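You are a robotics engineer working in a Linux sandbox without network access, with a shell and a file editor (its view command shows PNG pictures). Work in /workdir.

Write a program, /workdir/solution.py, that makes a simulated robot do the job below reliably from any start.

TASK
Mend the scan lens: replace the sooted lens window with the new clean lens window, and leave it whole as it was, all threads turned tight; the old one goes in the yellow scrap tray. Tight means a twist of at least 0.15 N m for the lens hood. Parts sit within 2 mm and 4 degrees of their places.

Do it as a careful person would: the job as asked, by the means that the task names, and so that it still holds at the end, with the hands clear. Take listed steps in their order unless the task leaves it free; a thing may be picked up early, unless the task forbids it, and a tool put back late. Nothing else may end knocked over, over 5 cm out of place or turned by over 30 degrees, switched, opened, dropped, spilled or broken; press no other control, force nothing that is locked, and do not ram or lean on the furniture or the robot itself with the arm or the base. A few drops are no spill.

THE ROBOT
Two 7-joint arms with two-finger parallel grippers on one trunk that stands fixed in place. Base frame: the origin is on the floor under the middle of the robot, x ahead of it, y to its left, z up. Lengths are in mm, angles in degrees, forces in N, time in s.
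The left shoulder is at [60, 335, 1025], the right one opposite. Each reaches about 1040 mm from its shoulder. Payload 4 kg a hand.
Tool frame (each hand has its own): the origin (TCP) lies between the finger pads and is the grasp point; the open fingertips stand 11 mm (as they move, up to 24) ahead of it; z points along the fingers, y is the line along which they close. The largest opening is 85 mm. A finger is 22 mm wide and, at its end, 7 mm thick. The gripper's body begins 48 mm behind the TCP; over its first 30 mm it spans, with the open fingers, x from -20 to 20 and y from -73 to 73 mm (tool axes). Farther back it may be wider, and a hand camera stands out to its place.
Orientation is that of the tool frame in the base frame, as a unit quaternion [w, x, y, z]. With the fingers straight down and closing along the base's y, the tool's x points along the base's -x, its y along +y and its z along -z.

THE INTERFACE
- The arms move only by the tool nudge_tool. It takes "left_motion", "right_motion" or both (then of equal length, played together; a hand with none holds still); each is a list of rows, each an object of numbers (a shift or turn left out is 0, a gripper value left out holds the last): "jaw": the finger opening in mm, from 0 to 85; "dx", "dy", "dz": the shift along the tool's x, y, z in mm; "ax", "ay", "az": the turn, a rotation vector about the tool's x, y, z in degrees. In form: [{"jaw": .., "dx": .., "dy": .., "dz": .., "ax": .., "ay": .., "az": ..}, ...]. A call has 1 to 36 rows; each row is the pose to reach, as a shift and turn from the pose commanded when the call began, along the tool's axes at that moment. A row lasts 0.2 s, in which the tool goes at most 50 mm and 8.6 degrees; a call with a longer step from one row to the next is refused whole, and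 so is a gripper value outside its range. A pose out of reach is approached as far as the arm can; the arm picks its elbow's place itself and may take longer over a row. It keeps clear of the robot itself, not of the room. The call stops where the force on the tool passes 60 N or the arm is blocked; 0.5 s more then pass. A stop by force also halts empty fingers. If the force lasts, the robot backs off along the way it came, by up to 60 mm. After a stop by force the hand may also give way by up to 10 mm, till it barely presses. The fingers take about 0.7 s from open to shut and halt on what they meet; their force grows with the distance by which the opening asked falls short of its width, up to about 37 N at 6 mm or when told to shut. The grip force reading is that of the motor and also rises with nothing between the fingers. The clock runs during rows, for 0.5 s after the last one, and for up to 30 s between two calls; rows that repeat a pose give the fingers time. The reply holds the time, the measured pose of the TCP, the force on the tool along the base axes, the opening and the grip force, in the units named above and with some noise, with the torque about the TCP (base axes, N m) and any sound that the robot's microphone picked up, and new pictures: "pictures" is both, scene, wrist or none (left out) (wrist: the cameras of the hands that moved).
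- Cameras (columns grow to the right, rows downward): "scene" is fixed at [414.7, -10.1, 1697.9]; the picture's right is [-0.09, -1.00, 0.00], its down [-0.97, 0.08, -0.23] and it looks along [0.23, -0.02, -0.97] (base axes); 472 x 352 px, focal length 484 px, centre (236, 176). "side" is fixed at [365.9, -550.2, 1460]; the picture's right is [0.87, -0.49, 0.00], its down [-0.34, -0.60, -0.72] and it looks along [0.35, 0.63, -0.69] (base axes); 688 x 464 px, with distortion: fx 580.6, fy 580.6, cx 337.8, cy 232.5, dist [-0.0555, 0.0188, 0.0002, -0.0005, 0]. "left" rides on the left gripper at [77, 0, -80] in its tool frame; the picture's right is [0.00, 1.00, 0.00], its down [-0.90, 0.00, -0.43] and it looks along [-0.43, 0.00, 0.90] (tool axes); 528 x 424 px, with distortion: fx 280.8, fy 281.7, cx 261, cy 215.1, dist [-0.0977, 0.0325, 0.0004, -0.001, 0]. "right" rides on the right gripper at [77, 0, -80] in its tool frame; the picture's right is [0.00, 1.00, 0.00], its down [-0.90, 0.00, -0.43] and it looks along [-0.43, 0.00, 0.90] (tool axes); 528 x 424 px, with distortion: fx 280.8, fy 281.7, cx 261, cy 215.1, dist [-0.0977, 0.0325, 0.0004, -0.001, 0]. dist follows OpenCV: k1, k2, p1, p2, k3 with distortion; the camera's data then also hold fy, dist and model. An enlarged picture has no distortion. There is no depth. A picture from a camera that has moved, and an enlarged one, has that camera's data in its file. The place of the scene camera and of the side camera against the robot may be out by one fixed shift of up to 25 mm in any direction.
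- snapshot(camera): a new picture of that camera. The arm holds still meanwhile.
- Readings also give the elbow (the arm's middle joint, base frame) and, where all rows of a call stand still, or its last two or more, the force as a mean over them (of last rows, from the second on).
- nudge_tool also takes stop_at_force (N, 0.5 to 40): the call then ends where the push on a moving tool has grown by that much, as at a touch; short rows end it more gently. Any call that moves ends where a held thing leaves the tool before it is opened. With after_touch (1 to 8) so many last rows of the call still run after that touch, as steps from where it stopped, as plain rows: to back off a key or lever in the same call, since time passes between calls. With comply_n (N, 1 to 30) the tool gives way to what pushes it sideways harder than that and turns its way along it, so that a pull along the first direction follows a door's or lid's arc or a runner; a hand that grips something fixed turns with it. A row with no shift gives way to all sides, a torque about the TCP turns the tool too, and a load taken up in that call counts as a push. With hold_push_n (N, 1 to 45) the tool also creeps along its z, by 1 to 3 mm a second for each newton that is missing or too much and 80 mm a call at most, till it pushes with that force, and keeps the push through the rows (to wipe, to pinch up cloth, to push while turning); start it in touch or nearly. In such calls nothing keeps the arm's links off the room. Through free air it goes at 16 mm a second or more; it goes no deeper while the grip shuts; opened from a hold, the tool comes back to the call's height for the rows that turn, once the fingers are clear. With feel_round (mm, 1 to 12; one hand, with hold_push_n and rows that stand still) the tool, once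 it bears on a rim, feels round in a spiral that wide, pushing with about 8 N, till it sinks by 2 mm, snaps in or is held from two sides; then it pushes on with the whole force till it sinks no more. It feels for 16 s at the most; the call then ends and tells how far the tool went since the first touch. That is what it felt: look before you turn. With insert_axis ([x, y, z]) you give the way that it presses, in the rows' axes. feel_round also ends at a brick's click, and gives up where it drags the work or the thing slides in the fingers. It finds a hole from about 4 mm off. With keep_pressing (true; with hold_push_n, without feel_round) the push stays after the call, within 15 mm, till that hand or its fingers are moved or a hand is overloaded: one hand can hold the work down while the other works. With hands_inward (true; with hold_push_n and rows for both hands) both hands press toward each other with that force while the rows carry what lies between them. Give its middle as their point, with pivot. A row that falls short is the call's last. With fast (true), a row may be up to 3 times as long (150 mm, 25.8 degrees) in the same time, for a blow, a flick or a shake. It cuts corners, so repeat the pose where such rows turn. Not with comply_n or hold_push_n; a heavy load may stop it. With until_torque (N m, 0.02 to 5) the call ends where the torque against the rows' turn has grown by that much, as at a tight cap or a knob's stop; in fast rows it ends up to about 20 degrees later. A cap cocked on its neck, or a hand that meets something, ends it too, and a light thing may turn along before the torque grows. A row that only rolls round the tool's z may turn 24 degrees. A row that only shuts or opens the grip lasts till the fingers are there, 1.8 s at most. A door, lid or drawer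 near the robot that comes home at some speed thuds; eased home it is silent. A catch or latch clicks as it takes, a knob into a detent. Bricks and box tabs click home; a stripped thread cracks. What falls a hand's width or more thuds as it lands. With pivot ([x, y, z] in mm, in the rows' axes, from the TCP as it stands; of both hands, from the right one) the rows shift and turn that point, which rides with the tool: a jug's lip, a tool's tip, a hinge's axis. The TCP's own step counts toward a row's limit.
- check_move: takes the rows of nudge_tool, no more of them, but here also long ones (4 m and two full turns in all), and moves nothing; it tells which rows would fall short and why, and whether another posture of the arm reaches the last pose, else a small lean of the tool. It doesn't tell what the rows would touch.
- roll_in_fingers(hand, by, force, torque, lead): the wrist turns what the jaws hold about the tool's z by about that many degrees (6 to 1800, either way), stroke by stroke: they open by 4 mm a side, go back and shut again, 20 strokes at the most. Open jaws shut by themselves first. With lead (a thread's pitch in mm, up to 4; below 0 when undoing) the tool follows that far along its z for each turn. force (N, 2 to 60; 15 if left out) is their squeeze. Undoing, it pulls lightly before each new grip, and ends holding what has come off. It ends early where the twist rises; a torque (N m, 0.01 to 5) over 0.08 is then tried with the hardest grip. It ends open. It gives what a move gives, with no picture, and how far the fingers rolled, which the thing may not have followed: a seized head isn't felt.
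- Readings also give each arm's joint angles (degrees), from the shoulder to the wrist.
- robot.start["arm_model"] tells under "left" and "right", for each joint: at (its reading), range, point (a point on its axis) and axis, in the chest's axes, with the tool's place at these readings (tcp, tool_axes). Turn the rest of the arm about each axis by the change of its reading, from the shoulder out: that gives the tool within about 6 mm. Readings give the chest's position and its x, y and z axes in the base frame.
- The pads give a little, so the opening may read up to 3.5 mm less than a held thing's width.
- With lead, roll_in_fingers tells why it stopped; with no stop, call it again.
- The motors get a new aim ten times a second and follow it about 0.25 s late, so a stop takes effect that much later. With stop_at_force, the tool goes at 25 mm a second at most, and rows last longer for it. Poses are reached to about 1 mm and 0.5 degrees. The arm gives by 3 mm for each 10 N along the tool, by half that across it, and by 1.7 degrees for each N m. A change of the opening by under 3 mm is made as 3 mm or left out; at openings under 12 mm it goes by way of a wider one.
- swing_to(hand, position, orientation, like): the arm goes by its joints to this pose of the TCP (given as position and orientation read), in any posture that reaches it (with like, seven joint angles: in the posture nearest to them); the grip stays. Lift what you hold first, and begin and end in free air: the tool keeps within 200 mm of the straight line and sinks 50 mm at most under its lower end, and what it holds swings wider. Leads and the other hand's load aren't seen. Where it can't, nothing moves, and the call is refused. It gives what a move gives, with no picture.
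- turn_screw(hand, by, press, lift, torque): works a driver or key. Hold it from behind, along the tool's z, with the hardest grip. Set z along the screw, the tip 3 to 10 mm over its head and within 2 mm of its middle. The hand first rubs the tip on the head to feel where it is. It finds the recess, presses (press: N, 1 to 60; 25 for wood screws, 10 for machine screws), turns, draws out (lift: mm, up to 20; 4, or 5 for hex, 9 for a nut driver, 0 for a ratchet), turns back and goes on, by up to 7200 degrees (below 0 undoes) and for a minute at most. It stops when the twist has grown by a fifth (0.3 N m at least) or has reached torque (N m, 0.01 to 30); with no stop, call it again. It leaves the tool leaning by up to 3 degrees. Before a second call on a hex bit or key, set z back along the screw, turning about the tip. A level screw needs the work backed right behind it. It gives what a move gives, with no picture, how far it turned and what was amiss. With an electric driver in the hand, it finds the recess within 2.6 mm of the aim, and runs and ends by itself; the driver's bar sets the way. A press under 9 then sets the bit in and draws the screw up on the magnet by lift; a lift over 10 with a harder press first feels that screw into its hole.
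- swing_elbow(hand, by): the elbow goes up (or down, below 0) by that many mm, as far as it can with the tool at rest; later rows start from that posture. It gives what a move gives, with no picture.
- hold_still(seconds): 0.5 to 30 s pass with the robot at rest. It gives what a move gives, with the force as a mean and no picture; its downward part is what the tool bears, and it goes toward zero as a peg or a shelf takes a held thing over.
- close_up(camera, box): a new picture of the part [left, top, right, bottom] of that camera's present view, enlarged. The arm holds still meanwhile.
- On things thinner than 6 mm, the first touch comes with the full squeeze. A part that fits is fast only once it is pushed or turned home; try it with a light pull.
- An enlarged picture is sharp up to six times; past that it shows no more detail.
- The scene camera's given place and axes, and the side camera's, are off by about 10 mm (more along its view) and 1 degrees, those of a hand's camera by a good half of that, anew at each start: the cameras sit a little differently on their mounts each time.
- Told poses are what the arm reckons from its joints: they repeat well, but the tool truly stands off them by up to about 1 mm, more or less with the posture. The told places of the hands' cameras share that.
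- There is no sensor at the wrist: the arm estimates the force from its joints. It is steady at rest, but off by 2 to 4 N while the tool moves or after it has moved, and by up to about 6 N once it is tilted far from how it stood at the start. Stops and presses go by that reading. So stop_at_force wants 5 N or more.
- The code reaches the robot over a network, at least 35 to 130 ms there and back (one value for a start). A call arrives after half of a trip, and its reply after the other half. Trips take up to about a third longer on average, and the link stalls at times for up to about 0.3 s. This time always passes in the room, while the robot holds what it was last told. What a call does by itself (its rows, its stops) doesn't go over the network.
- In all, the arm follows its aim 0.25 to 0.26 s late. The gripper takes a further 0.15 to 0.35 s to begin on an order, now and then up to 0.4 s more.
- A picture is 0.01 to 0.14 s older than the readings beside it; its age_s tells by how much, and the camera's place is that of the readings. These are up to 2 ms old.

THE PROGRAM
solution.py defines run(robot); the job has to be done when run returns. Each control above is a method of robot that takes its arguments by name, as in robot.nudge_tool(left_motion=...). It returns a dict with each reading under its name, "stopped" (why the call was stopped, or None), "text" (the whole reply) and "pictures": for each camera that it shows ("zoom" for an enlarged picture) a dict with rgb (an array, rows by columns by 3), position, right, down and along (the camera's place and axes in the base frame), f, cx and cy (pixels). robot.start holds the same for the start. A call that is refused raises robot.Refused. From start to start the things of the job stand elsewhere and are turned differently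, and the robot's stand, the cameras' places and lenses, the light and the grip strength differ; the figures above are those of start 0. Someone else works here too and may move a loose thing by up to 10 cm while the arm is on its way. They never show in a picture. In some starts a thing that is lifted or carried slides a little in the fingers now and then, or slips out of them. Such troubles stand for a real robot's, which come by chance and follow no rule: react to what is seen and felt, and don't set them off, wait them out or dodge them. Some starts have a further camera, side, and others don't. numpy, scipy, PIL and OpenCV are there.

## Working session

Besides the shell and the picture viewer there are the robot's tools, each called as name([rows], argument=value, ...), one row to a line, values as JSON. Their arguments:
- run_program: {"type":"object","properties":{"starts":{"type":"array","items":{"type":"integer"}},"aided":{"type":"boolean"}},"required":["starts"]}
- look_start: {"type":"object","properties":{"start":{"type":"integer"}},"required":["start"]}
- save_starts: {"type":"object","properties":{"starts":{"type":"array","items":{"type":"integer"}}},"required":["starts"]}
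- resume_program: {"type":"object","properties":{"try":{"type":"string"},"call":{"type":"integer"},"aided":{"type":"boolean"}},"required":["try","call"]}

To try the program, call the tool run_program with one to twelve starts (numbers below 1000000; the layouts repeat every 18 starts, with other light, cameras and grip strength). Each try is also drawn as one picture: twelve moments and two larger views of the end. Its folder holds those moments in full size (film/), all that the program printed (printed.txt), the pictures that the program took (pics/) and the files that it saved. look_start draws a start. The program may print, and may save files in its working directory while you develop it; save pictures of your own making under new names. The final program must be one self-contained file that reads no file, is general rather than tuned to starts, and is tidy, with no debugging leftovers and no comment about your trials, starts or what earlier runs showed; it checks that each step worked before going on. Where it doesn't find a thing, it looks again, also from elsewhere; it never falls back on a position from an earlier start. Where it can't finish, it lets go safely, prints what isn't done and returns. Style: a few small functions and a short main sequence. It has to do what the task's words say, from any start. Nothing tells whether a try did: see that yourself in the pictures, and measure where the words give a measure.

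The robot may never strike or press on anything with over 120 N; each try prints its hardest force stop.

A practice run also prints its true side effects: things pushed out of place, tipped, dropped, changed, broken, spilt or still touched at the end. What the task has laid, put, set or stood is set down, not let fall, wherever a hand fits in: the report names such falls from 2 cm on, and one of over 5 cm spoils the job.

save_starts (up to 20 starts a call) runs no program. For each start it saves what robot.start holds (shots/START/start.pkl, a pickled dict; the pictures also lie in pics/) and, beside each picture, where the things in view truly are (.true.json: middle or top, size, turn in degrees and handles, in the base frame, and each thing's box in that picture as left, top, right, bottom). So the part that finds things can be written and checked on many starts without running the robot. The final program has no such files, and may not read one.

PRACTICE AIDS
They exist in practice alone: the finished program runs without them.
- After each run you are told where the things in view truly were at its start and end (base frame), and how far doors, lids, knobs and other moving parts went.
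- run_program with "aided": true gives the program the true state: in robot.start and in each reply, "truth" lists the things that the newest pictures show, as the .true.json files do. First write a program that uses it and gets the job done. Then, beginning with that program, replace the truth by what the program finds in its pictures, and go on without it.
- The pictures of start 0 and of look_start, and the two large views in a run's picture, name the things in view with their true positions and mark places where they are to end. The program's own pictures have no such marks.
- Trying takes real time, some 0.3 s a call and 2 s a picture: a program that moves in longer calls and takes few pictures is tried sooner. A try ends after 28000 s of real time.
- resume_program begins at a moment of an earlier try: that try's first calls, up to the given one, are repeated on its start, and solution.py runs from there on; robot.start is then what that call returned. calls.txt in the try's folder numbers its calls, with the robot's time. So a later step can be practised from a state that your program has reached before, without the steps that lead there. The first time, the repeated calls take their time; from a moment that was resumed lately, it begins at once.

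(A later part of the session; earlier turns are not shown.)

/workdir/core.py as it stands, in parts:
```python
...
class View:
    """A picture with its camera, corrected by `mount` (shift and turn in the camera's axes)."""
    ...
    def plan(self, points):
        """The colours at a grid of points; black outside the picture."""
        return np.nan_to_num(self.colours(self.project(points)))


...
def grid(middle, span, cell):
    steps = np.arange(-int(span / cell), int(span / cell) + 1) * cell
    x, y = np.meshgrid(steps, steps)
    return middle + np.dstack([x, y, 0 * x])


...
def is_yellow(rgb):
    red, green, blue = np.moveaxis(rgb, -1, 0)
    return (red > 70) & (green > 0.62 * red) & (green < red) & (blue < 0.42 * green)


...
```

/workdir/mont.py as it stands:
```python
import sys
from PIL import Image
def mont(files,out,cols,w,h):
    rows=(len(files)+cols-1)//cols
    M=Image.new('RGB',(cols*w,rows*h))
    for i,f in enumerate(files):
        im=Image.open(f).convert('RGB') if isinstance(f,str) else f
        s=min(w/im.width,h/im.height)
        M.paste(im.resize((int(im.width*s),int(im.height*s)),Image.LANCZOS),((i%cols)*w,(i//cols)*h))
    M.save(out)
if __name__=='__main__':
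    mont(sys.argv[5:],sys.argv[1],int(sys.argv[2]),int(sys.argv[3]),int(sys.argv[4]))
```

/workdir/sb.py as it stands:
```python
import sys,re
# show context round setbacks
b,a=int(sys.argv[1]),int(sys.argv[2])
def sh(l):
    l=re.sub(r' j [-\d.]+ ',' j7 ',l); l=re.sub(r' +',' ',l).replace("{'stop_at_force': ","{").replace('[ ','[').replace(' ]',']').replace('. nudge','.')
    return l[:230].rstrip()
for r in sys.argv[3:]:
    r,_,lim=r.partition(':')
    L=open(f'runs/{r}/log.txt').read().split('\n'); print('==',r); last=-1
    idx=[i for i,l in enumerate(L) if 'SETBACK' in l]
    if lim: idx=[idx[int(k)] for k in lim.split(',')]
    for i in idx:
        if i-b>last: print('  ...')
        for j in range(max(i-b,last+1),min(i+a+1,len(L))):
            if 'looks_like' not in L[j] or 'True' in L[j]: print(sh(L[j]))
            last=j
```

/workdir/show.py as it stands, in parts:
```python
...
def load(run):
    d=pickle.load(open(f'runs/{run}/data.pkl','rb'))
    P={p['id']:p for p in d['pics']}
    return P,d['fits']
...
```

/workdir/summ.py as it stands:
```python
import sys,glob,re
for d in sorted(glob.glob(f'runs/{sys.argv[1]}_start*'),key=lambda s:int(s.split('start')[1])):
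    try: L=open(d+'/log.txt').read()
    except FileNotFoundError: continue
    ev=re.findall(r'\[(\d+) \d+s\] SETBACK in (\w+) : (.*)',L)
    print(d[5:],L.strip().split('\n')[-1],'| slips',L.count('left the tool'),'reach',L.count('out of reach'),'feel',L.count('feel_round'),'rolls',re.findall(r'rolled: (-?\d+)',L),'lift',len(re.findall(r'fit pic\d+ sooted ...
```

run_program(starts=[34,73,85,86,87,88,89,90,91,92,93,94], aided=true)

```text
start 34: the program ran to its end; ended at 504 s after 227 calls; force stops 0; side effects: none; picture: runs/022_start34/film.png
truly, at the start (base frame, mm): scan lens middle [738.0, 114.0, 770.0], turned -53.0 degrees; clean lens window middle [673.0, -75.0, 753.0], turned -176.0 degrees; window collar middle [738.0, 114.0, 808.0], turned -53.0 degrees; lens hood middle [738.0, 114.0, 806.0], turned -53.0 degrees; sooted lens window middle [738.0, 114.0, 803.0], turned -53.0 degrees; lens scrap top [700.0, 370.0, 744.0], turned -105.0 degrees; yellow scrap tray middle [700.0, 370.0, 753.0], turned -105.0 degrees; lens parts board middle [669.0, -141.0, 743.0], turned -81.0 degrees
truly, at the end (base frame, mm): scan lens middle [737.0, 114.0, 770.0], turned -54.0 degrees; clean lens window middle [737.0, 113.0, 803.0], turned 116.0 degrees; window collar middle [737.0, 113.0, 808.0], turned -55.0 degrees; lens hood middle [737.0, 114.0, 805.0], turned -89.0 degrees; sooted lens window middle [694.0, 367.0, 751.0], turned -31.0 degrees; lens scrap top [700.0, 370.0, 744.0], turned -105.0 degrees; yellow scrap tray middle [700.0, 370.0, 753.0], turned -105.0 degrees
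The scan lens is mended and the sooted window lies in the scrap tray.

start 73: the program ran to its end; ended at 512 s after 211 calls; force stops 0; side effects: none; picture: runs/022_start73/film.png
truly, at the start (base frame, mm): scan lens middle [660.0, -29.0, 770.0], turned -123.0 degrees; clean lens window middle [469.0, -143.0, 753.0], turned -96.0 degrees; window collar middle [660.0, -29.0, 808.0], turned -123.0 degrees; lens hood middle [660.0, -29.0, 806.0], turned -123.0 degrees; sooted lens window middle [660.0, -29.0, 803.0], turned -123.0 degrees; lens scrap top [840.0, 131.0, 744.0], turned -128.0 degrees; lens parts board middle [533.0, -148.0, 743.0], turned -133.0 degrees; scan lens leaflet middle [732.0, -300.0, 873.0], turned -133.0 degrees; amber laser shield middle [846.0, -457.0, 1060.0], slid to 165.0 (shut 0.0, open 165.0)
truly, at the end (base frame, mm): scan lens middle [660.0, -29.0, 770.0], turned -121.0 degrees; clean lens window middle [660.0, -29.0, 803.0], turned -97.0 degrees; window collar middle [660.0, -28.0, 808.0], turned -123.0 degrees; lens hood middle [660.0, -29.0, 805.0], turned -91.0 degrees; sooted lens window middle [831.0, 131.0, 751.0], turned -106.0 degrees; lens scrap top [837.0, 133.0, 744.0], turned -128.0 degrees; scan lens leaflet middle [732.0, -300.0, 873.0], turned -133.0 degrees; lens parts board middle [533.0, -148.0, 743.0], turned -133.0 degrees; amber laser shield middle [846.0, -457.0, 1060.0], slid to 165.0 (shut 0.0, open 165.0); filter plug middle [516.0, -361.0, 628.0], turned -45.0 degrees
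truly, parts that move: amber laser shield slides from 0 (shut) to 165 (open) mm: 165 at the start, 165 to 165 on the way, 165 at the end
The scan lens is mended and the sooted window lies in the scrap tray.

start 85: the program ran to its end; ended at 552 s after 262 calls; force stops 0; side effects: none; picture: runs/022_start85/film.png
truly, at the start (base frame, mm): scan lens middle [614.0, -51.0, 770.0], turned -136.0 degrees; clean lens window middle [564.0, -261.0, 752.0], turned -26.0 degrees; window collar middle [614.0, -51.0, 808.0], turned -136.0 degrees; lens hood middle [614.0, -51.0, 806.0], turned -136.0 degrees; sooted lens window middle [614.0, -51.0, 803.0], turned -136.0 degrees; lens scrap top [676.0, 182.0, 744.0], turned -67.0 degrees; yellow scrap tray middle [676.0, 182.0, 753.0], turned -67.0 degrees; lens parts board middle [657.0, -263.0, 743.0], turned -98.0 degrees; grey spacer middle [838.0, 133.0, 748.0], turned -90.0 degrees
truly, at the end (base frame, mm): scan lens middle [614.0, -52.0, 770.0], turned -128.0 degrees; clean lens window middle [613.0, -51.0, 803.0], turned -13.0 degrees; window collar middle [613.0, -51.0, 808.0], turned -130.0 degrees; lens hood middle [614.0, -52.0, 805.0], turned -73.0 degrees; sooted lens window middle [672.0, 180.0, 751.0], turned -105.0 degrees; lens scrap top [676.0, 182.0, 744.0], turned -67.0 degrees; lens parts board middle [657.0, -263.0, 743.0], turned -98.0 degrees; yellow scrap tray middle [676.0, 182.0, 753.0], turned -67.0 degrees
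Setback: the clean window sits askew or too deep in the fingers
The scan lens is mended and the sooted window lies in the scrap tray.

start 86: the program ran to its end; ended at 523 s after 246 calls; force stops 0; side effects: none; picture: runs/022_start86/film.png
truly, at the start (base frame, mm): scan lens middle [612.0, -122.0, 770.0], turned -106.0 degrees; clean lens window middle [689.0, -361.0, 753.0], turned -114.0 degrees; window collar middle [612.0, -122.0, 808.0], turned -106.0 degrees; lens hood middle [612.0, -122.0, 806.0], turned -106.0 degrees; sooted lens window middle [612.0, -122.0, 803.0], turned -106.0 degrees; lens scrap top [611.0, 123.0, 744.0], turned -100.0 degrees; yellow scrap tray middle [611.0, 123.0, 753.0], turned -100.0 degrees; lens parts board middle [655.0, -337.0, 743.0], turned -91.0 degrees; grey spacer middle [838.0, 83.0, 748.0], turned -90.0 degrees; metal card middle [869.0, 41.0, 743.0], turned -90.0 degrees
truly, at the end (base frame, mm): scan lens middle [612.0, -122.0, 770.0], turned -106.0 degrees; clean lens window middle [611.0, -122.0, 803.0], turned -77.0 degrees; window collar middle [611.0, -122.0, 808.0], turned -108.0 degrees; lens hood middle [612.0, -122.0, 805.0], turned -49.0 degrees; sooted lens window middle [607.0, 121.0, 751.0], turned -87.0 degrees; lens scrap top [611.0, 123.0, 744.0], turned -100.0 degrees; lens parts board middle [655.0, -337.0, 743.0], turned -91.0 degrees; yellow scrap tray middle [611.0, 123.0, 753.0], turned -100.0 degrees
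truly, parts that move: amber laser shield slides from 0 (shut) to 165 (open) mm: 165 at the start, 165 to 165 on the way, 165 at the end
Setback: the fingers missed the clean window
The scan lens is mended and the sooted window lies in the scrap tray.

start 87: the program ran to its end; ended at 507 s after 216 calls; force stops 0; side effects: none; picture: runs/022_start87/film.png
truly, at the start (base frame, mm): scan lens middle [631.0, -82.0, 770.0], turned -118.0 degrees; clean lens window middle [618.0, -219.0, 753.0], turned -27.0 degrees; window collar middle [631.0, -82.0, 808.0], turned -118.0 degrees; lens hood middle [631.0, -82.0, 806.0], turned -118.0 degrees; sooted lens window middle [631.0, -82.0, 803.0], turned -118.0 degrees; lens scrap top [643.0, 125.0, 744.0], turned -130.0 degrees; lens parts board middle [671.0, -293.0, 743.0], turned -101.0 degrees; yellow scrap tray middle [643.0, 125.0, 753.0], turned -130.0 degrees; scan lens leaflet middle [890.0, -190.0, 873.0], turned -90.0 degrees
truly, at the end (base frame, mm): scan lens middle [631.0, -82.0, 770.0], turned -117.0 degrees; clean lens window middle [631.0, -82.0, 803.0], turned -17.0 degrees; window collar middle [631.0, -82.0, 808.0], turned -58.0 degrees; lens hood middle [631.0, -82.0, 805.0], turned -77.0 degrees; sooted lens window middle [640.0, 125.0, 751.0], turned -100.0 degrees; lens scrap top [643.0, 125.0, 744.0], turned -130.0 degrees; lens parts board middle [671.0, -293.0, 743.0], turned -101.0 degrees
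The scan lens is mended and the sooted window lies in the scrap tray.

start 88: the program ran to its end; ended at 536 s after 227 calls; force stops 0; side effects: none; picture: runs/022_start88/film.png
truly, at the start (base frame, mm): scan lens middle [738.0, 114.0, 770.0], turned -53.0 degrees; clean lens window middle [673.0, -75.0, 753.0], turned -176.0 degrees; window collar middle [738.0, 114.0, 808.0], turned -53.0 degrees; lens hood middle [738.0, 114.0, 806.0], turned -53.0 degrees; sooted lens window middle [738.0, 114.0, 803.0], turned -53.0 degrees; lens scrap top [699.0, 370.0, 744.0], turned -105.0 degrees; lens parts board middle [669.0, -141.0, 743.0], turned -81.0 degrees; yellow scrap tray middle [699.0, 370.0, 753.0], turned -105.0 degrees; scan lens leaflet middle [940.0, -40.0, 873.0], turned -90.0 degrees
truly, at the end (base frame, mm): scan lens middle [737.0, 114.0, 770.0], turned -58.0 degrees; clean lens window middle [737.0, 114.0, 803.0], turned -179.0 degrees; window collar middle [737.0, 114.0, 808.0], turned -60.0 degrees; lens hood middle [737.0, 114.0, 805.0], turned -101.0 degrees; sooted lens window middle [696.0, 364.0, 751.0], turned -31.0 degrees; lens scrap top [700.0, 370.0, 744.0], turned -105.0 degrees; yellow scrap tray middle [700.0, 370.0, 753.0], turned -105.0 degrees
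The scan lens is mended and the sooted window lies in the scrap tray.

start 89: the program ran to its end; ended at 505 s after 218 calls; force stops 0; side effects: none; picture: runs/022_start89/film.png
truly, at the start (base frame, mm): scan lens middle [615.0, -77.0, 770.0], turned -86.0 degrees; clean lens window middle [730.0, -256.0, 753.0], turned -86.0 degrees; window collar middle [615.0, -77.0, 808.0], turned -86.0 degrees; lens hood middle [615.0, -77.0, 806.0], turned -86.0 degrees; sooted lens window middle [615.0, -77.0, 803.0], turned -86.0 degrees; lens scrap top [585.0, 92.0, 744.0], turned -95.0 degrees; yellow scrap tray middle [585.0, 92.0, 753.0], turned -95.0 degrees; lens parts board middle [659.0, -318.0, 743.0], turned -81.0 degrees; grey spacer middle [838.0, 83.0, 748.0], turned -90.0 degrees
truly, at the end (base frame, mm): scan lens middle [614.0, -78.0, 770.0], turned -85.0 degrees; clean lens window middle [614.0, -78.0, 803.0], turned -72.0 degrees; window collar middle [614.0, -77.0, 808.0], turned -88.0 degrees; lens hood middle [614.0, -78.0, 805.0], turned -39.0 degrees; sooted lens window middle [583.0, 91.0, 751.0], turned -68.0 degrees; lens scrap top [585.0, 92.0, 744.0], turned -95.0 degrees; lens parts board middle [659.0, -318.0, 743.0], turned -81.0 degrees
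truly, parts that move: amber laser shield slides from 0 (shut) to 165 (open) mm: 165 at the start, 165 to 165 on the way, 165 at the end
The scan lens is mended and the sooted window lies in the scrap tray.

start 90: the program ran to its end; ended at 483 s after 221 calls; force stops 0; side effects: none; picture: runs/022_start90/film.png
truly, at the start (base frame, mm): scan lens middle [659.0, 24.0, 770.0], turned -92.0 degrees; clean lens window middle [619.0, -230.0, 753.0], turned -103.0 degrees; window collar middle [659.0, 24.0, 808.0], turned -92.0 degrees; lens hood middle [659.0, 24.0, 806.0], turned -92.0 degrees; sooted lens window middle [659.0, 24.0, 803.0], turned -92.0 degrees; lens scrap top [653.0, 195.0, 744.0], turned -75.0 degrees; lens parts board middle [606.0, -238.0, 743.0], turned -90.0 degrees; yellow scrap tray middle [653.0, 195.0, 753.0], turned -75.0 degrees; scan lens leaflet middle [890.0, -140.0, 873.0], turned -90.0 degrees
truly, at the end (base frame, mm): scan lens middle [658.0, 24.0, 770.0], turned -93.0 degrees; clean lens window middle [658.0, 23.0, 803.0], turned -83.0 degrees; window collar middle [657.0, 23.0, 808.0], turned -93.0 degrees; lens hood middle [658.0, 24.0, 805.0], turned -102.0 degrees; sooted lens window middle [651.0, 194.0, 751.0], turned -76.0 degrees; lens scrap top [653.0, 195.0, 744.0], turned -75.0 degrees; lens parts board middle [606.0, -238.0, 743.0], turned -90.0 degrees; yellow scrap tray middle [653.0, 195.0, 753.0], turned -75.0 degrees
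The scan lens is mended and the sooted window lies in the scrap tray.

start 91: the program ran to its end; ended at 557 s after 256 calls; force stops 0; side effects: none; picture: runs/022_start91/film.png
truly, at the start (base frame, mm): scan lens middle [660.0, -29.0, 770.0], turned -123.0 degrees; clean lens window middle [469.0, -143.0, 753.0], turned -96.0 degrees; window collar middle [660.0, -29.0, 808.0], turned -123.0 degrees; lens hood middle [660.0, -29.0, 806.0], turned -123.0 degrees; sooted lens window middle [660.0, -29.0, 803.0], turned -123.0 degrees; lens scrap top [840.0, 131.0, 744.0], turned -128.0 degrees; lens parts board middle [533.0, -148.0, 743.0], turned -133.0 degrees; scan lens leaflet middle [732.0, -300.0, 873.0], turned -133.0 degrees; amber laser shield middle [846.0, -457.0, 1060.0], slid to 165.0 (shut 0.0, open 165.0)
truly, at the end (base frame, mm): scan lens middle [660.0, -29.0, 770.0], turned -118.0 degrees; clean lens window middle [660.0, -29.0, 803.0], turned -96.0 degrees; window collar middle [660.0, -29.0, 808.0], turned -120.0 degrees; lens hood middle [660.0, -29.0, 805.0], turned -79.0 degrees; sooted lens window middle [831.0, 134.0, 751.0], turned -107.0 degrees; lens scrap top [837.0, 134.0, 744.0], turned -128.0 degrees; scan lens leaflet middle [732.0, -300.0, 873.0], turned -133.0 degrees; lens parts board middle [533.0, -149.0, 743.0], turned -134.0 degrees; amber laser shield middle [846.0, -457.0, 1060.0], slid to 165.0 (shut 0.0, open 165.0); filter plug middle [516.0, -361.0, 628.0], turned -45.0 degrees
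truly, parts that move: amber laser shield slides from 0 (shut) to 165 (open) mm: 165 at the start, 165 to 165 on the way, 165 at the end
solution.py:170: RuntimeWarning: invalid value encountered in divide
  normals = along[:, ::-1] * (1, -1) / np.linalg.norm(along, axis=1, keepdims=True)
Setback: the lens hood is not where it was
The scan lens is mended and the sooted window lies in the scrap tray.

start 92: the program ran to its end; ended at 495 s after 210 calls; force stops 0; side effects: none; picture: runs/022_start92/film.png
truly, at the start (base frame, mm): scan lens middle [626.0, 21.0, 770.0], turned -51.0 degrees; clean lens window middle [646.0, -177.0, 753.0], turned 98.0 degrees; window collar middle [626.0, 21.0, 808.0], turned -51.0 degrees; lens hood middle [626.0, 21.0, 806.0], turned -51.0 degrees; sooted lens window middle [626.0, 21.0, 803.0], turned -51.0 degrees; lens scrap top [637.0, 217.0, 744.0], turned -63.0 degrees; yellow scrap tray middle [637.0, 217.0, 753.0], turned -63.0 degrees; lens parts board middle [633.0, -196.0, 743.0], turned -87.0 degrees; grey spacer middle [838.0, 184.0, 748.0], turned -90.0 degrees
truly, at the end (base frame, mm): scan lens middle [625.0, 20.0, 770.0], turned -49.0 degrees; clean lens window middle [625.0, 21.0, 803.0], turned 113.0 degrees; window collar middle [625.0, 21.0, 808.0], turned -50.0 degrees; lens hood middle [625.0, 20.0, 805.0], turned -39.0 degrees; sooted lens window middle [634.0, 216.0, 751.0], turned -30.0 degrees; lens scrap top [637.0, 217.0, 744.0], turned -63.0 degrees; yellow scrap tray middle [637.0, 217.0, 753.0], turned -63.0 degrees; lens parts board middle [633.0, -196.0, 743.0], turned -87.0 degrees
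The scan lens is mended and the sooted window lies in the scrap tray.

start 93: the program ran to its end; ended at 580 s after 275 calls; force stops 0; side effects: none; picture: runs/022_start93/film.png
truly, at the start (base frame, mm): scan lens middle [619.0, -6.0, 770.0], turned -95.0 degrees; clean lens window middle [660.0, -221.0, 753.0], turned 98.0 degrees; window collar middle [619.0, -6.0, 808.0], turned -95.0 degrees; lens hood middle [619.0, -6.0, 806.0], turned -95.0 degrees; sooted lens window middle [619.0, -6.0, 803.0], turned -95.0 degrees; lens scrap top [591.0, 214.0, 744.0], turned -98.0 degrees; yellow scrap tray middle [591.0, 214.0, 753.0], turned -98.0 degrees; lens parts board middle [640.0, -207.0, 743.0], turned -113.0 degrees
truly, at the end (base frame, mm): scan lens middle [618.0, -6.0, 770.0], turned -96.0 degrees; clean lens window middle [618.0, -5.0, 803.0], turned 108.0 degrees; window collar middle [618.0, -5.0, 808.0], turned -93.0 degrees; lens hood middle [618.0, -6.0, 805.0], turned -66.0 degrees; sooted lens window middle [589.0, 213.0, 751.0], turned -69.0 degrees; lens scrap top [591.0, 214.0, 744.0], turned -98.0 degrees; yellow scrap tray middle [591.0, 214.0, 753.0], turned -98.0 degrees; lens parts board middle [640.0, -207.0, 743.0], turned -113.0 degrees
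truly, parts that move: amber laser shield slides from 0 (shut) to 165 (open) mm: 165 at the start, 165 to 165 on the way, 165 at the end
Setback: the window collar is not where it was
Setback: the window collar sits askew or too deep in the fingers
The scan lens is mended and the sooted window lies in the scrap tray.

start 94: the program ran to its end; ended at 524 s after 233 calls; force stops 0; side effects: none; picture: runs/022_start94/film.png
truly, at the start (base frame, mm): scan lens middle [655.0, 85.0, 770.0], turned -43.0 degrees; clean lens window middle [731.0, -96.0, 753.0], turned -126.0 degrees; window collar middle [655.0, 85.0, 808.0], turned -43.0 degrees; lens hood middle [655.0, 85.0, 806.0], turned -43.0 degrees; sooted lens window middle [655.0, 85.0, 803.0], turned -43.0 degrees; lens scrap top [722.0, 308.0, 744.0], turned -65.0 degrees; yellow scrap tray middle [722.0, 308.0, 753.0], turned -65.0 degrees; lens parts board middle [689.0, -173.0, 743.0], turned -86.0 degrees; grey spacer middle [888.0, 234.0, 748.0], turned -90.0 degrees
truly, at the end (base frame, mm): scan lens middle [655.0, 85.0, 770.0], turned -43.0 degrees; clean lens window middle [655.0, 85.0, 803.0], turned -158.0 degrees; window collar middle [655.0, 85.0, 808.0], turned -44.0 degrees; lens hood middle [655.0, 85.0, 805.0], turned -33.0 degrees; sooted lens window middle [718.0, 306.0, 751.0], turned -22.0 degrees; lens scrap top [723.0, 308.0, 744.0], turned -65.0 degrees; yellow scrap tray middle [723.0, 308.0, 753.0], turned -65.0 degrees
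The scan lens is mended and the sooted window lies in the scrap tray.
```

```bash
cd /workdir && python3 summ.py 022; awk '/\] scrap /,/\] put_on/' runs/022_start73/log.txt | cut -c1-220 | sed 's/  */ /g'; python3 sb.py 5 0 022_start86 022_start91 022_start93
```

```text
022_start34 [227 504s] END real 704 | slips 0 reach 0 feel 0 rolls ['-810', '-290', '750', '351'] lift 0 []
022_start73 [211 512s] END real 723 | slips 0 reach 0 feel 0 rolls ['-770', '-401', '1020', '95'] lift 0 []
022_start85 [262 552s] END real 793 | slips 0 reach 0 feel 0 rolls ['-780', '-411', '1030', '72'] lift 0 ['141:insert:clean window sits askew or too deep in the fingers']
022_start86 [246 523s] END real 718 | slips 0 reach 0 feel 1 rolls ['-780', '-420', '1030', '97'] lift 0 ['135:grasp:fingers missed the clean window']
022_start87 [216 506s] END real 706 | slips 0 reach 0 feel 0 rolls ['-770', '-411', '1030', '97'] lift 0 []
022_start88 [227 536s] END real 732 | slips 0 reach 0 feel 0 rolls ['-810', '-290', '750', '391'] lift 0 []
022_start89 [218 505s] END real 727 | slips 0 reach 0 feel 0 rolls ['-780', '-411', '1030', '97'] lift 0 []
022_start90 [221 483s] END real 706 | slips 0 reach 0 feel 1 rolls ['-830', '-300', '760', '362'] lift 0 []
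022_start91 [256 557s] END real 802 | slips 0 reach 0 feel 0 rolls ['-770', '-401', '1020', '96'] lift 0 ['168:grasp:lens hood is not where it was']
022_start92 [210 495s] END real 689 | slips 0 reach 0 feel 0 rolls ['-840', '-317', '770', '346'] lift 0 []
022_start93 [275 580s] END real 819 | slips 0 reach 0 feel 1 rolls ['-770', '-411', '1030', '97'] lift 0 ['156:grasp:window collar is not where it was', '187:insert:window collar sits askew or too deep in the fingers']
022_start94 [233 524s] END real 732 | slips 0 reach 0 feel 0 rolls ['-840', '-310', '770', '346'] lift 0 []
[98 277s] scrap sooted window
[98 277s] find_tray 
[99 279s] . nudge r [626.2, 74.5, 858.5] z [ 0.2 -0.2] w 57.6 F [0.1, 0.8, -0.5] j 29.7 94.1
[100 281s] . nudge r [559.5, -160.3, 1059.5] z [0. 0.1] w 57.6 F [0.8, 1.3, 0.6] j 61.9 135.3
[101 284s] . nudge l [559.9, 160.8, 1059.7] z [0.1 0. ] w 85.1 F [-0.3, 1.2, -1.2] j 61.2 116.1
[102 284s] tray_in pic102 [833.58 129.39 738.96] -> [833.58 129.39 738.96] 
[102 284s] take_for sooted window [833.58 129.39 0. ]
[102 284s] grasp left sooted window
[103 286s] . nudge r [429.3, -380.1, 1060.1] z [0.1 0.2] w 57.6 F [0.0, 1.0, 0.7] j 93.2 150.1
[104 290s] . nudge l [659.5, -28.7, 867.0] z [ 0.1 -0.1] w 56.4 F [0.9, 0.2, -0.9] j 26.4 116.6
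[106 291s] locate pic106 sooted window [659.58 -28.61 794.96] 18 -> ([661.23 -28.45 795.31] [-0.16 0.21 0. ] 0.78) err [ 1.23 0.55 -0.69]
[107 293s] . nudge l [660.8, -28.1, 836.5] z [ 0.1 -0.1] w 56.4 F [0.4, 2.3, -1.4] j 29.6 114.8
[108 294s] . nudge l {'stop_at_force': 10} [660.9, -28.7, 826.0] z [ 0.1 -0.1] w 56.4 F [0.0, -0.1, -0.9] j 30.5 114.4
[109 296s] . nudge l [660.8, -28.8, 826.0] z [ 0.1 -0.1] w 35.9 F [-0.1, -0.1, -0.7] j 30.5 114.3
[109 296s] take_for -> left 
[109 296s] set_down left [833.58 129.39 4. ] 
[110 297s] . nudge l [660.3, -29.2, 852.7] z [ 0.1 -0.1] w 35.9 F [-0.2, 0.7, -2.0] j 27.8 115.8
[110 297s] TRUE sooted lens window [660.0, -29.0, 830.0] tilt 0 yaw -120.0
[111 300s] . nudge l [823.8, 131.7, 804.8] z [18.2 -5.1] w 35.9 F [0.9, -0.2, -1.9] j 38.8 109.0
[111 300s] TRUE sooted lens window [831.0, 129.0, 784.0] tilt 19 yaw -104.0
[113 301s] locate pic113 sooted window [ -0. -0. -30.5] 10 -> ([ 0.51 0.39 -30.13] [-0.13 0.31 0. ] 0.96) err [-829.49 -128.61 -801.13]
[113 301s] carry left [833.58 129.39 4. ] -> ([ 10.07 -2.28 -28.31] 19.29) 
[114 306s] . nudge l {'stop_at_force': 7} [823.6, 131.5, 777.8] z [18.2 -4.9] w 35.9 F [0.2, -1.0, 1.1] j 40.1 107.6 stopped in row 18 (left hand): FORCE
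[114 306s] TRUE sooted lens window [831.0, 129.0, 757.0] tilt 19 yaw -104.0
[115 307s] . nudge l [823.6, 131.4, 777.7] z [18.2 -4.9] w 49.6 F [0.7, -1.3, 0.4] j 40.1 107.6
[115 307s] TRUE sooted lens window [831.0, 130.0, 751.0] tilt 0 yaw -106.0
[115 307s] TRUE yellow scrap tray [838.0, 133.0, 753.0] tilt 0 yaw -128.0
[116 309s] . nudge l [812.5, 133.0, 810.3] z [18.2 -4.9] w 49.6 F [1.0, -1.3, 0.2] j 43.7 106.0
[118 310s] locate pic118 sooted window [833.58 129.39 742.96] 18 -> ([831.97 131.26 743.36] [ 0.22 -0.1 0. ] 0.98) err [ 0.97 0.26 -0.64]
[118 310s] find_tray 
[119 312s] . nudge l [812.4, 134.8, 858.5] z [18.2 -4.9] w 49.6 F [1.5, -0.2, -2.4] j 40.8 108.5
[120 315s] . nudge l [559.3, 159.0, 1059.7] z [0. 0.] w 49.6 F [-1.3, 0.2, -1.5] j 61.3 117.0
[121 318s] . nudge r [559.9, -159.9, 1059.4] z [-0.2 -0.3] w 57.6 F [-0.2, 0.2, -0.2] j 61.4 134.7
[122 318s] tray_in pic122 [833.58 129.39 738.96] -> None 
[123 318s] tray_in pic123 [833.58 129.39 738.82] -> [829.58 129.39 738.82] 
[123 318s] put_on clean window
== 022_start86
  ...
[132 300s] locate pic132 clean window [690.71 -360.62 744.42] 18 -> ([689.31 -361.48 744.58] [-0.4 -0.37 0.] 0.93) err [0.31 -0.48 -1.42]
[133 301s] . r [688.8, -360.4, 786.9] z [0.1 0.1] w 57.6 F [0.0, 1.0, -0.3] j7 115.7
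[133 301s] TRUE clean lens window [633.0, -354.0, 753.0] tilt 0 yaw -114.0
[134 302s] . r {10} [689.4, -361.3, 774.9] z [0.1 0.1] w 57.6 F [0.4, -0.6, 0.3] j7 115.6
[135 304s] . r [689.3, -361.0, 775.0] z [0.1 0.1] w 21.6 F [0.0, -0.6, 0.2] j7 115.6
[135 304s] SETBACK in grasp : the fingers missed the clean window
== 022_start91
  ...
[164 370s] grasp right lens hood
[165 371s] . r [660.2, -28.9, 868.3] z [-0.1 0.] w 58.8 F [-1.0, 0.7, 0.1] j7 120.5
[166 373s] . r [563.2, -135.6, 821.4] z [0.2 -0.1] w 74.9 F [-1.6, 0.5, 1.1] j7 110.9
[166 373s] TRUE lens hood [537.0, -195.0, 759.0] tilt 0 yaw -31.0
[168 374s] locate pic168 lens hood [563.88 -135.43 745.95] 18 -> ([545.67 -120.26 789.37] [11.13 -4.24 0.] 0.12) err [9.67 74.74 43.37]
[168 374s] SETBACK in grasp : the lens hood is not where it was
== 022_start93
  ...
[153 349s] . r [618.9, -7.5, 867.9] z [0.6 0.9] w 50.6 F [0.4, 0.6, -1.1] j7 118.4
[154 351s] . r [710.6, -78.2, 823.9] z [-0.1 -0.2] w 64.3 F [0.8, 1.4, 0.3] j7 122.5
[154 351s] TRUE window collar [721.0, -84.0, 747.0] tilt 0 yaw -96.0
[155 352s] TRUE window collar [760.0, -108.0, 747.0] tilt 0 yaw -92.0
[156 352s] locate pic156 window collar [710.47 -77.63 739.96] 18 -> ([729.17 -71.77 734.96] [0. 0. 0.] 0.00) err [-30.83 36.23 -5.04]
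[156 352s] SETBACK in grasp : the window collar is not where it was
  ...
[184 382s] TRUE window collar [760.0, -107.0, 782.0] tilt 0 yaw -92.0
[185 384s] . r [621.1, -5.2, 848.6] z [0.1 -0.1] w 44.2 F [0.1, 0.0, -1.0] j7 117.2
[185 384s] TRUE window collar [619.0, -5.0, 829.0] tilt 8 yaw -80.0
[187 385s] locate pic187 window collar [-0. -0. -25.5] 10 -> ([-2.59 -0.73 -25.64] [-5.39 4.9 0.] 0.89) err [-621.59 4.27 -844.64]
[187 385s] carry right [620.71 -5.11 0.] -> ([-2.44 0.87 -25.64] 7.28)
[187 385s] SETBACK in insert : the window collar sits askew or too deep in the fingers
```

View /workdir/runs/022_start73/film.png

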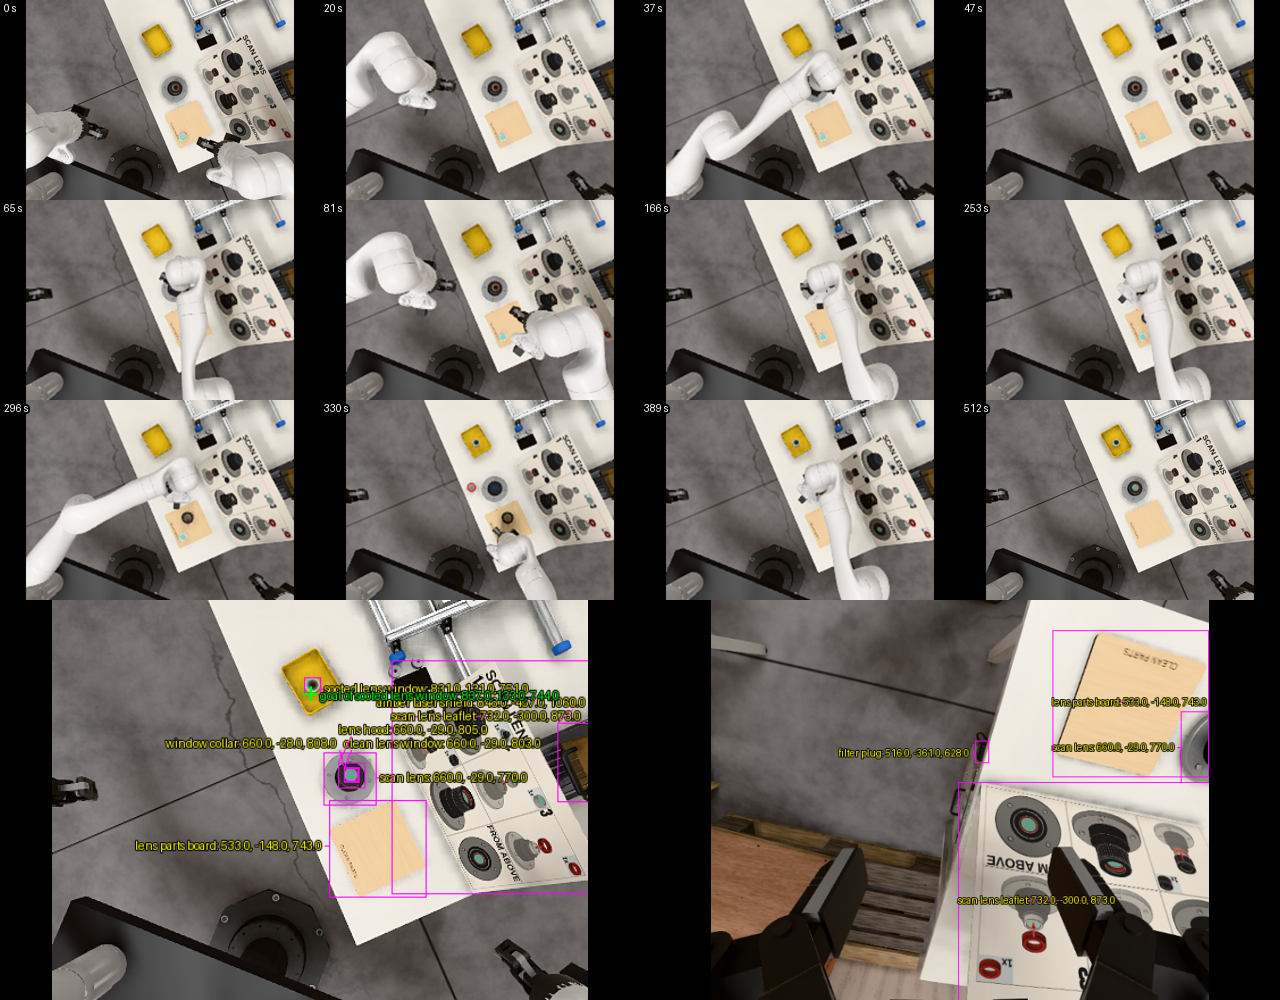

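```bash
cd /workdir && ls shots | tr '\n' ' '; ls shots/3 shots/3/pics; python3 - <<'E'
import json,glob,pickle,numpy as np
for s in range(18):
    T={}
    for f in glob.glob(f'shots/{s}/pics/*.true.json'):
        d=json.load(open(f)); d=d if isinstance(d,list) else d.get('things') or list(d.values())[0]
        for t in d: T[t['name']]=t
    if not T: continue
    st=pickle.load(open(f'shots/{s}/start.pkl','rb'))
    sh=[np.add(st['chest position'],st['arm_model'][n]['point'][1]) for n in ('left','right')]
    o=f'{s:2d} '
    for n in ('scan lens','clean lens window','yellow scrap tray','scan lens leaflet'):
        if n in T:
            c=np.array(T[n]['centre']); o+=f"{n[-6:]} ({c[0]:4.0f},{c[1]:5.0f}) d={min(np.linalg.norm((c-x)[:2]) for x in sh):3.0f} | "
    if 'scan lens leaflet' in T:
        a=np.radians(T['scan lens leaflet']['yaw']+90); R=np.array([[np.cos(a),-np.sin(a)],[np.sin(a),np.cos(a)]])
        o+=f"yaw {np.degrees(a):.0f} rel "+' '.join(str(((np.array(T[n]['centre'])-T['scan lens leaflet']['centre'])[:2]@R).round()) for n in ('scan lens','clean lens window','yellow scrap tray') if n in T)
    print(o)
print(sh); print(np.array(st['arm_model']['left']['point']), st['arm_model']['left']['tcp'], st['arm_model']['left']['range'])
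E
```

```text
0 1 10 11 12 13 14 15 16 17 2 20 28 3 32 34 4 46 5 50 51 52 53 54 55 56 57 58 59 6 60 61 62 63 64 65 66 67 68 69 7 70 71 72 73 74 75 76 77 78 79 8 80 81 82 83 84 9 shots/3:
pics
start.pkl

shots/3/pics:
000_left.json
000_left.png
000_left.true.json
000_right.json
000_right.png
000_right.true.json
000_scene.json
000_scene.png
000_scene.true.json
000_side.json
000_side.png
000_side.true.json
 0 n lens ( 659,   24) d=675 | window ( 619, -230) d=570 | p tray ( 653,  195) d=610 | 
 1 n lens ( 660,  -29) d=675 | window ( 469, -143) d=454 | p tray ( 840,  131) d=807 | eaflet ( 732, -300) d=675 | yaw -43 rel [-237.  149.] [-299.  -65.] [-215.  389.]
 2 n lens ( 626,   21) d=650 | window ( 646, -177) d=607 | p tray ( 637,  217) d=592 | eaflet ( 890, -140) d=853 | yaw 0 rel [-264.  161.] [-244.  -37.] [-253.  357.]
 3 n lens ( 619,   -6) d=650 | window ( 660, -221) d=613 | p tray ( 591,  214) d=545 | eaflet ( 890, -140) d=854 | yaw 0 rel [-271.  134.] [-230.  -81.] [-299.  354.]
 4 n lens ( 655,   85) d=647 | window ( 731,  -96) d=713 | p tray ( 722,  308) d=664 | eaflet ( 919,  -90) d=894 | yaw 0 rel [-264.  175.] [-188.   -6.] [-197.  398.]
 5 n lens ( 615,  -12) d=643 | window ( 711, -173) d=672 | p tray ( 634,  254) d=582 | 
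 6 n lens ( 617,   45) d=629 | window ( 574, -217) d=528 | p tray ( 645,  273) d=589 | 
 7 n lens ( 642,   41) d=654 | window ( 584, -251) d=531 | p tray ( 633,  252) d=581 | 
 8 n lens ( 634,  -58) d=640 | window ( 675, -267) d=622 | p tray ( 683,  205) d=638 | 
 9 n lens ( 649,   33) d=664 | window ( 665, -180) d=627 | p tray ( 686,  213) d=640 | 
10 n lens ( 665,    7) d=688 | window ( 540,  -95) d=538 | eaflet ( 737, -316) d=679 | yaw -44 rel [-276.  182.] [-295.   22.]
11 n lens ( 647,  -88) d=640 | window ( 731, -263) d=679 | p tray ( 670,   98) d=653 | 
12 n lens ( 660,   23) d=678 | window ( 690, -166) d=654 | p tray ( 727,  231) d=678 | 
13 n lens ( 614,  -51) d=624 | window ( 564, -261) d=511 | p tray ( 676,  182) d=634 | 
14 n lens ( 612, -122) d=595 | window ( 689, -361) d=634 | p tray ( 611,  123) d=589 | 
15 n lens ( 631,  -82) d=627 | window ( 618, -219) d=573 | p tray ( 643,  125) d=620 | 
16 n lens ( 738,  114) d=714 | window ( 673,  -75) d=664 | p tray ( 700,  370) d=642 | 
17 n lens ( 615,  -77) d=615 | window ( 730, -256) d=678 | p tray ( 585,   92) d=579 | 
[array([  59.4,  335.4, 1024.8]), array([  56.4, -333.9, 1024.8])]
[[  60.   330.  -128.4]
 [  59.4  335.3    0. ]
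 [ 154.9  352.8  186.7]
 [ 248.2  358.6  375.3]
 [ 420.4  244.6  346.8]
 [ 509.4  189.2  331.4]
 [ 509.3  189.   163.9]] [509.4, 189.0, 21.9] [[-175.0, 175.0], [-126.0, 126.0], [-175.0, 175.0], [2.0, 145.0], [-175.0, 175.0], [-117.0, 117.0], [-175.0, 175.0]]
```

```bash
cd /workdir && cat > t15.py <<'E'
import sys,glob,re
from show import *
for d in sorted(glob.glob(f'runs/{sys.argv[1]}_start*')):
    try: P,F=load(d[5:])
    except Exception as e: continue
    o=[]
    for i,p in P.items():
        if p['stack'] and p['stack'][-1]=='find_tray':
            p=dict(p); p['rgb']=cv2.imdecode(p['png'],1); v=View(p,np.zeros(6))
            rim=grid(np.array([650,0,739+26.]),450,2)
            mask = cv2.morphologyEx(is_yellow(v.plan(rim)).astype(np.uint8), cv2.MORPH_CLOSE,np.ones((5, 5), np.uint8))
            ss=[sorted(np.round(2*np.array(cv2.minAreaRect(c)[1])).astype(int).tolist()) for c in cv2.findContours(mask, cv2.RETR_EXTERNAL, cv2.CHAIN_APPROX_NONE)[0]]
            o.append(p['cam'][0]+'+'.join(f'{a}x{b}' for a,b in ss if a>50))
    print(d[5:],*o)
E
python3 t15.py '02[12]'
```

```text
021_start20 l100x125 l100x125 l100x125
021_start28 l106x132 l102x131 l102x132
021_start32 l100x127 l100x127 l100x127 l100x127
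021_start34 l104x146 l105x146 l104x147
021_start67 l102x126 l102x126 l102x126
021_start69 l101x129 l101x129 l101x129
021_start71 l101x130 l101x130 l101x130
021_start72 l101x126 l101x126 l101x125
021_start73 l105x128 l105x128 l77x146 r99x145
021_start76 l110x129 l110x129 l110x129
021_start77 l103x127 l103x128 l103x127
021_start80 l104x129 l104x130 l104x130 l105x129
022_start34 l104x147 l105x147 l104x147
022_start73 l105x128 l105x128 l81x150 r98x145
022_start85 l103x126 l102x126 l102x126
022_start86 l103x130 l103x130 l103x130
022_start87 l99x126 l99x126 l99x126
022_start88 l101x137 l101x137 l101x137
022_start89 l99x127 l99x127 l99x127
022_start90 l102x127 l102x127 l102x127
022_start91 l113x136 l112x136 l111x137
022_start92 l104x129 l104x129 l104x129
022_start93 l96x124 l96x124 l96x124
022_start94 l111x129 l110x130 l110x130
```

```bash
cd /workdir && cat > t16.py <<'E'
from show import *
ims=[]
for r in ('022_start73','022_start34','022_start93'):
    P,F=load(r)
    L=[p for p in P.values() if p['stack'] and p['stack'][-1]=='find_tray']
    for p in (L[1:] if '73' in r else L[-1:]):
        p=dict(p); p['rgb']=cv2.imdecode(p['png'],1); v=View(p,np.zeros(6))
        c=[t for t in p['truth'] if 'scrap' in t['name']][0]['centre']
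        pl=v.plan(grid(np.array([c[0],c[1],765.]),150,2))
        m=is_yellow(pl)
        ims+= [Image.fromarray(p['rgb']),Image.fromarray(np.hstack([pl,np.dstack([m*255]*3)]).astype(np.uint8)).resize((604,302))]
mont(ims,'/tmp/m.png',4,400,330)
E
python3 t16.py
```

```text
Traceback (most recent call last):
  File "/workdir/t16.py", line 8, in <module>
    c=[t for t in p['truth'] if 'scrap' in t['name']][0]['centre']
      ~~~~~~~~~~~~~~~~~~~~~~~~~~~~~~~~~~~~~~~~~~~~~~~~~~^^^^^^^^^^
KeyError: 'centre'
```

View /tmp/m.png

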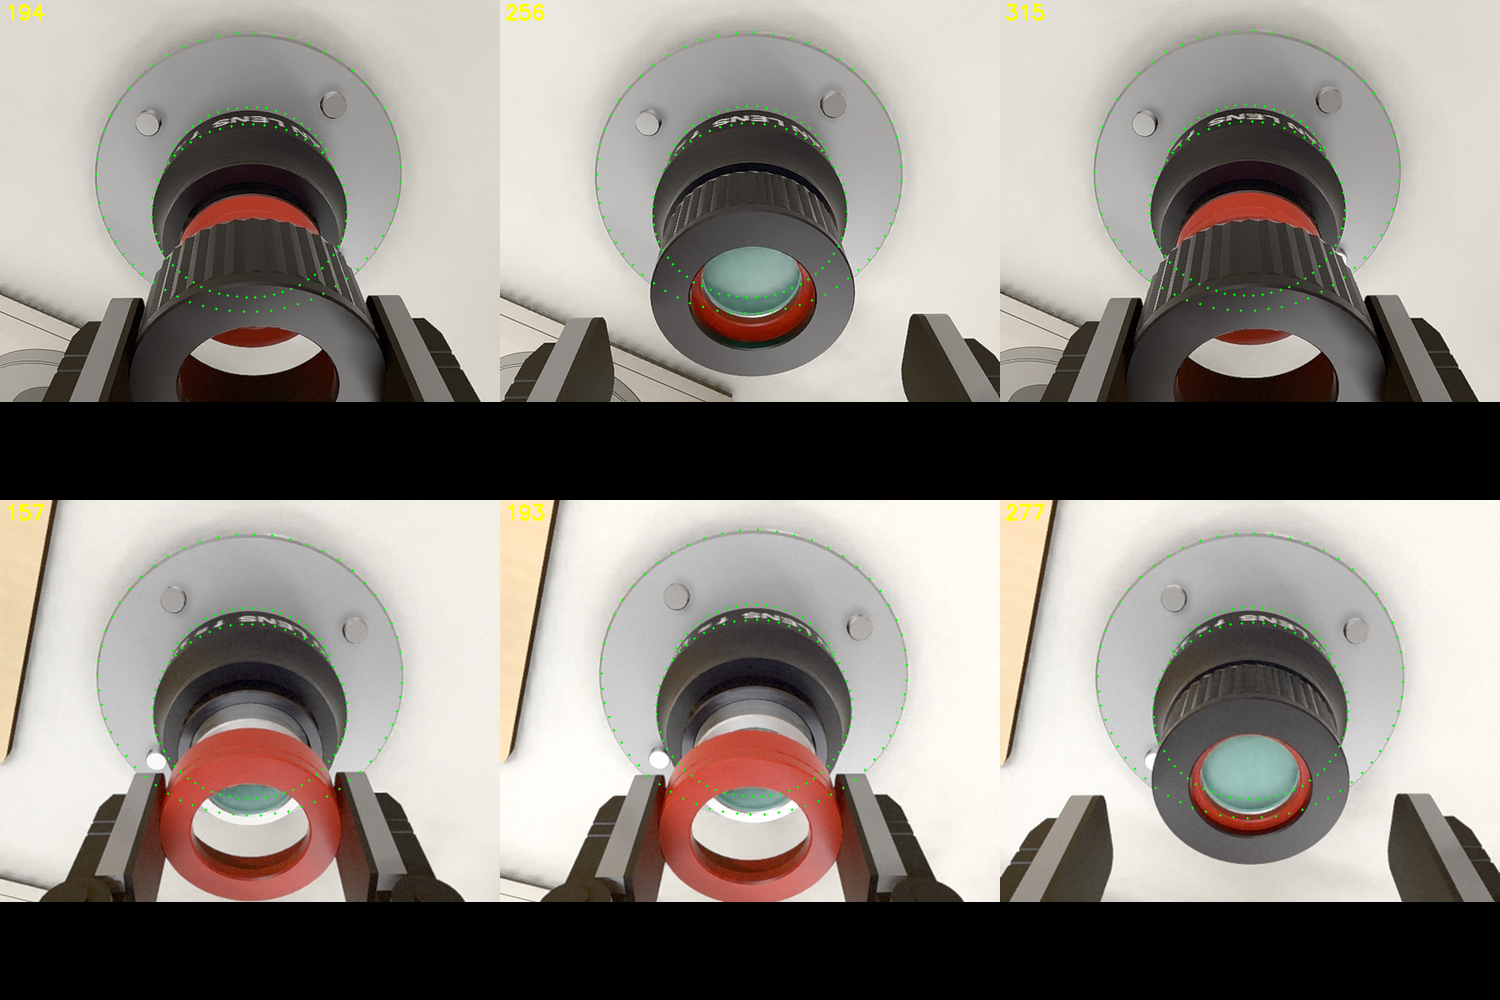

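```bash
cd /workdir && sed -i "s/c=\[t for t in p\['truth'\] if 'scrap' in t\['name'\]\]\[0\]\['centre'\]/c={'73':(840,131),'34':(700,370),'93':(591,214)}[r[-2:]]/" t16.py && python3 t16.py
```

```text
(no output)
```

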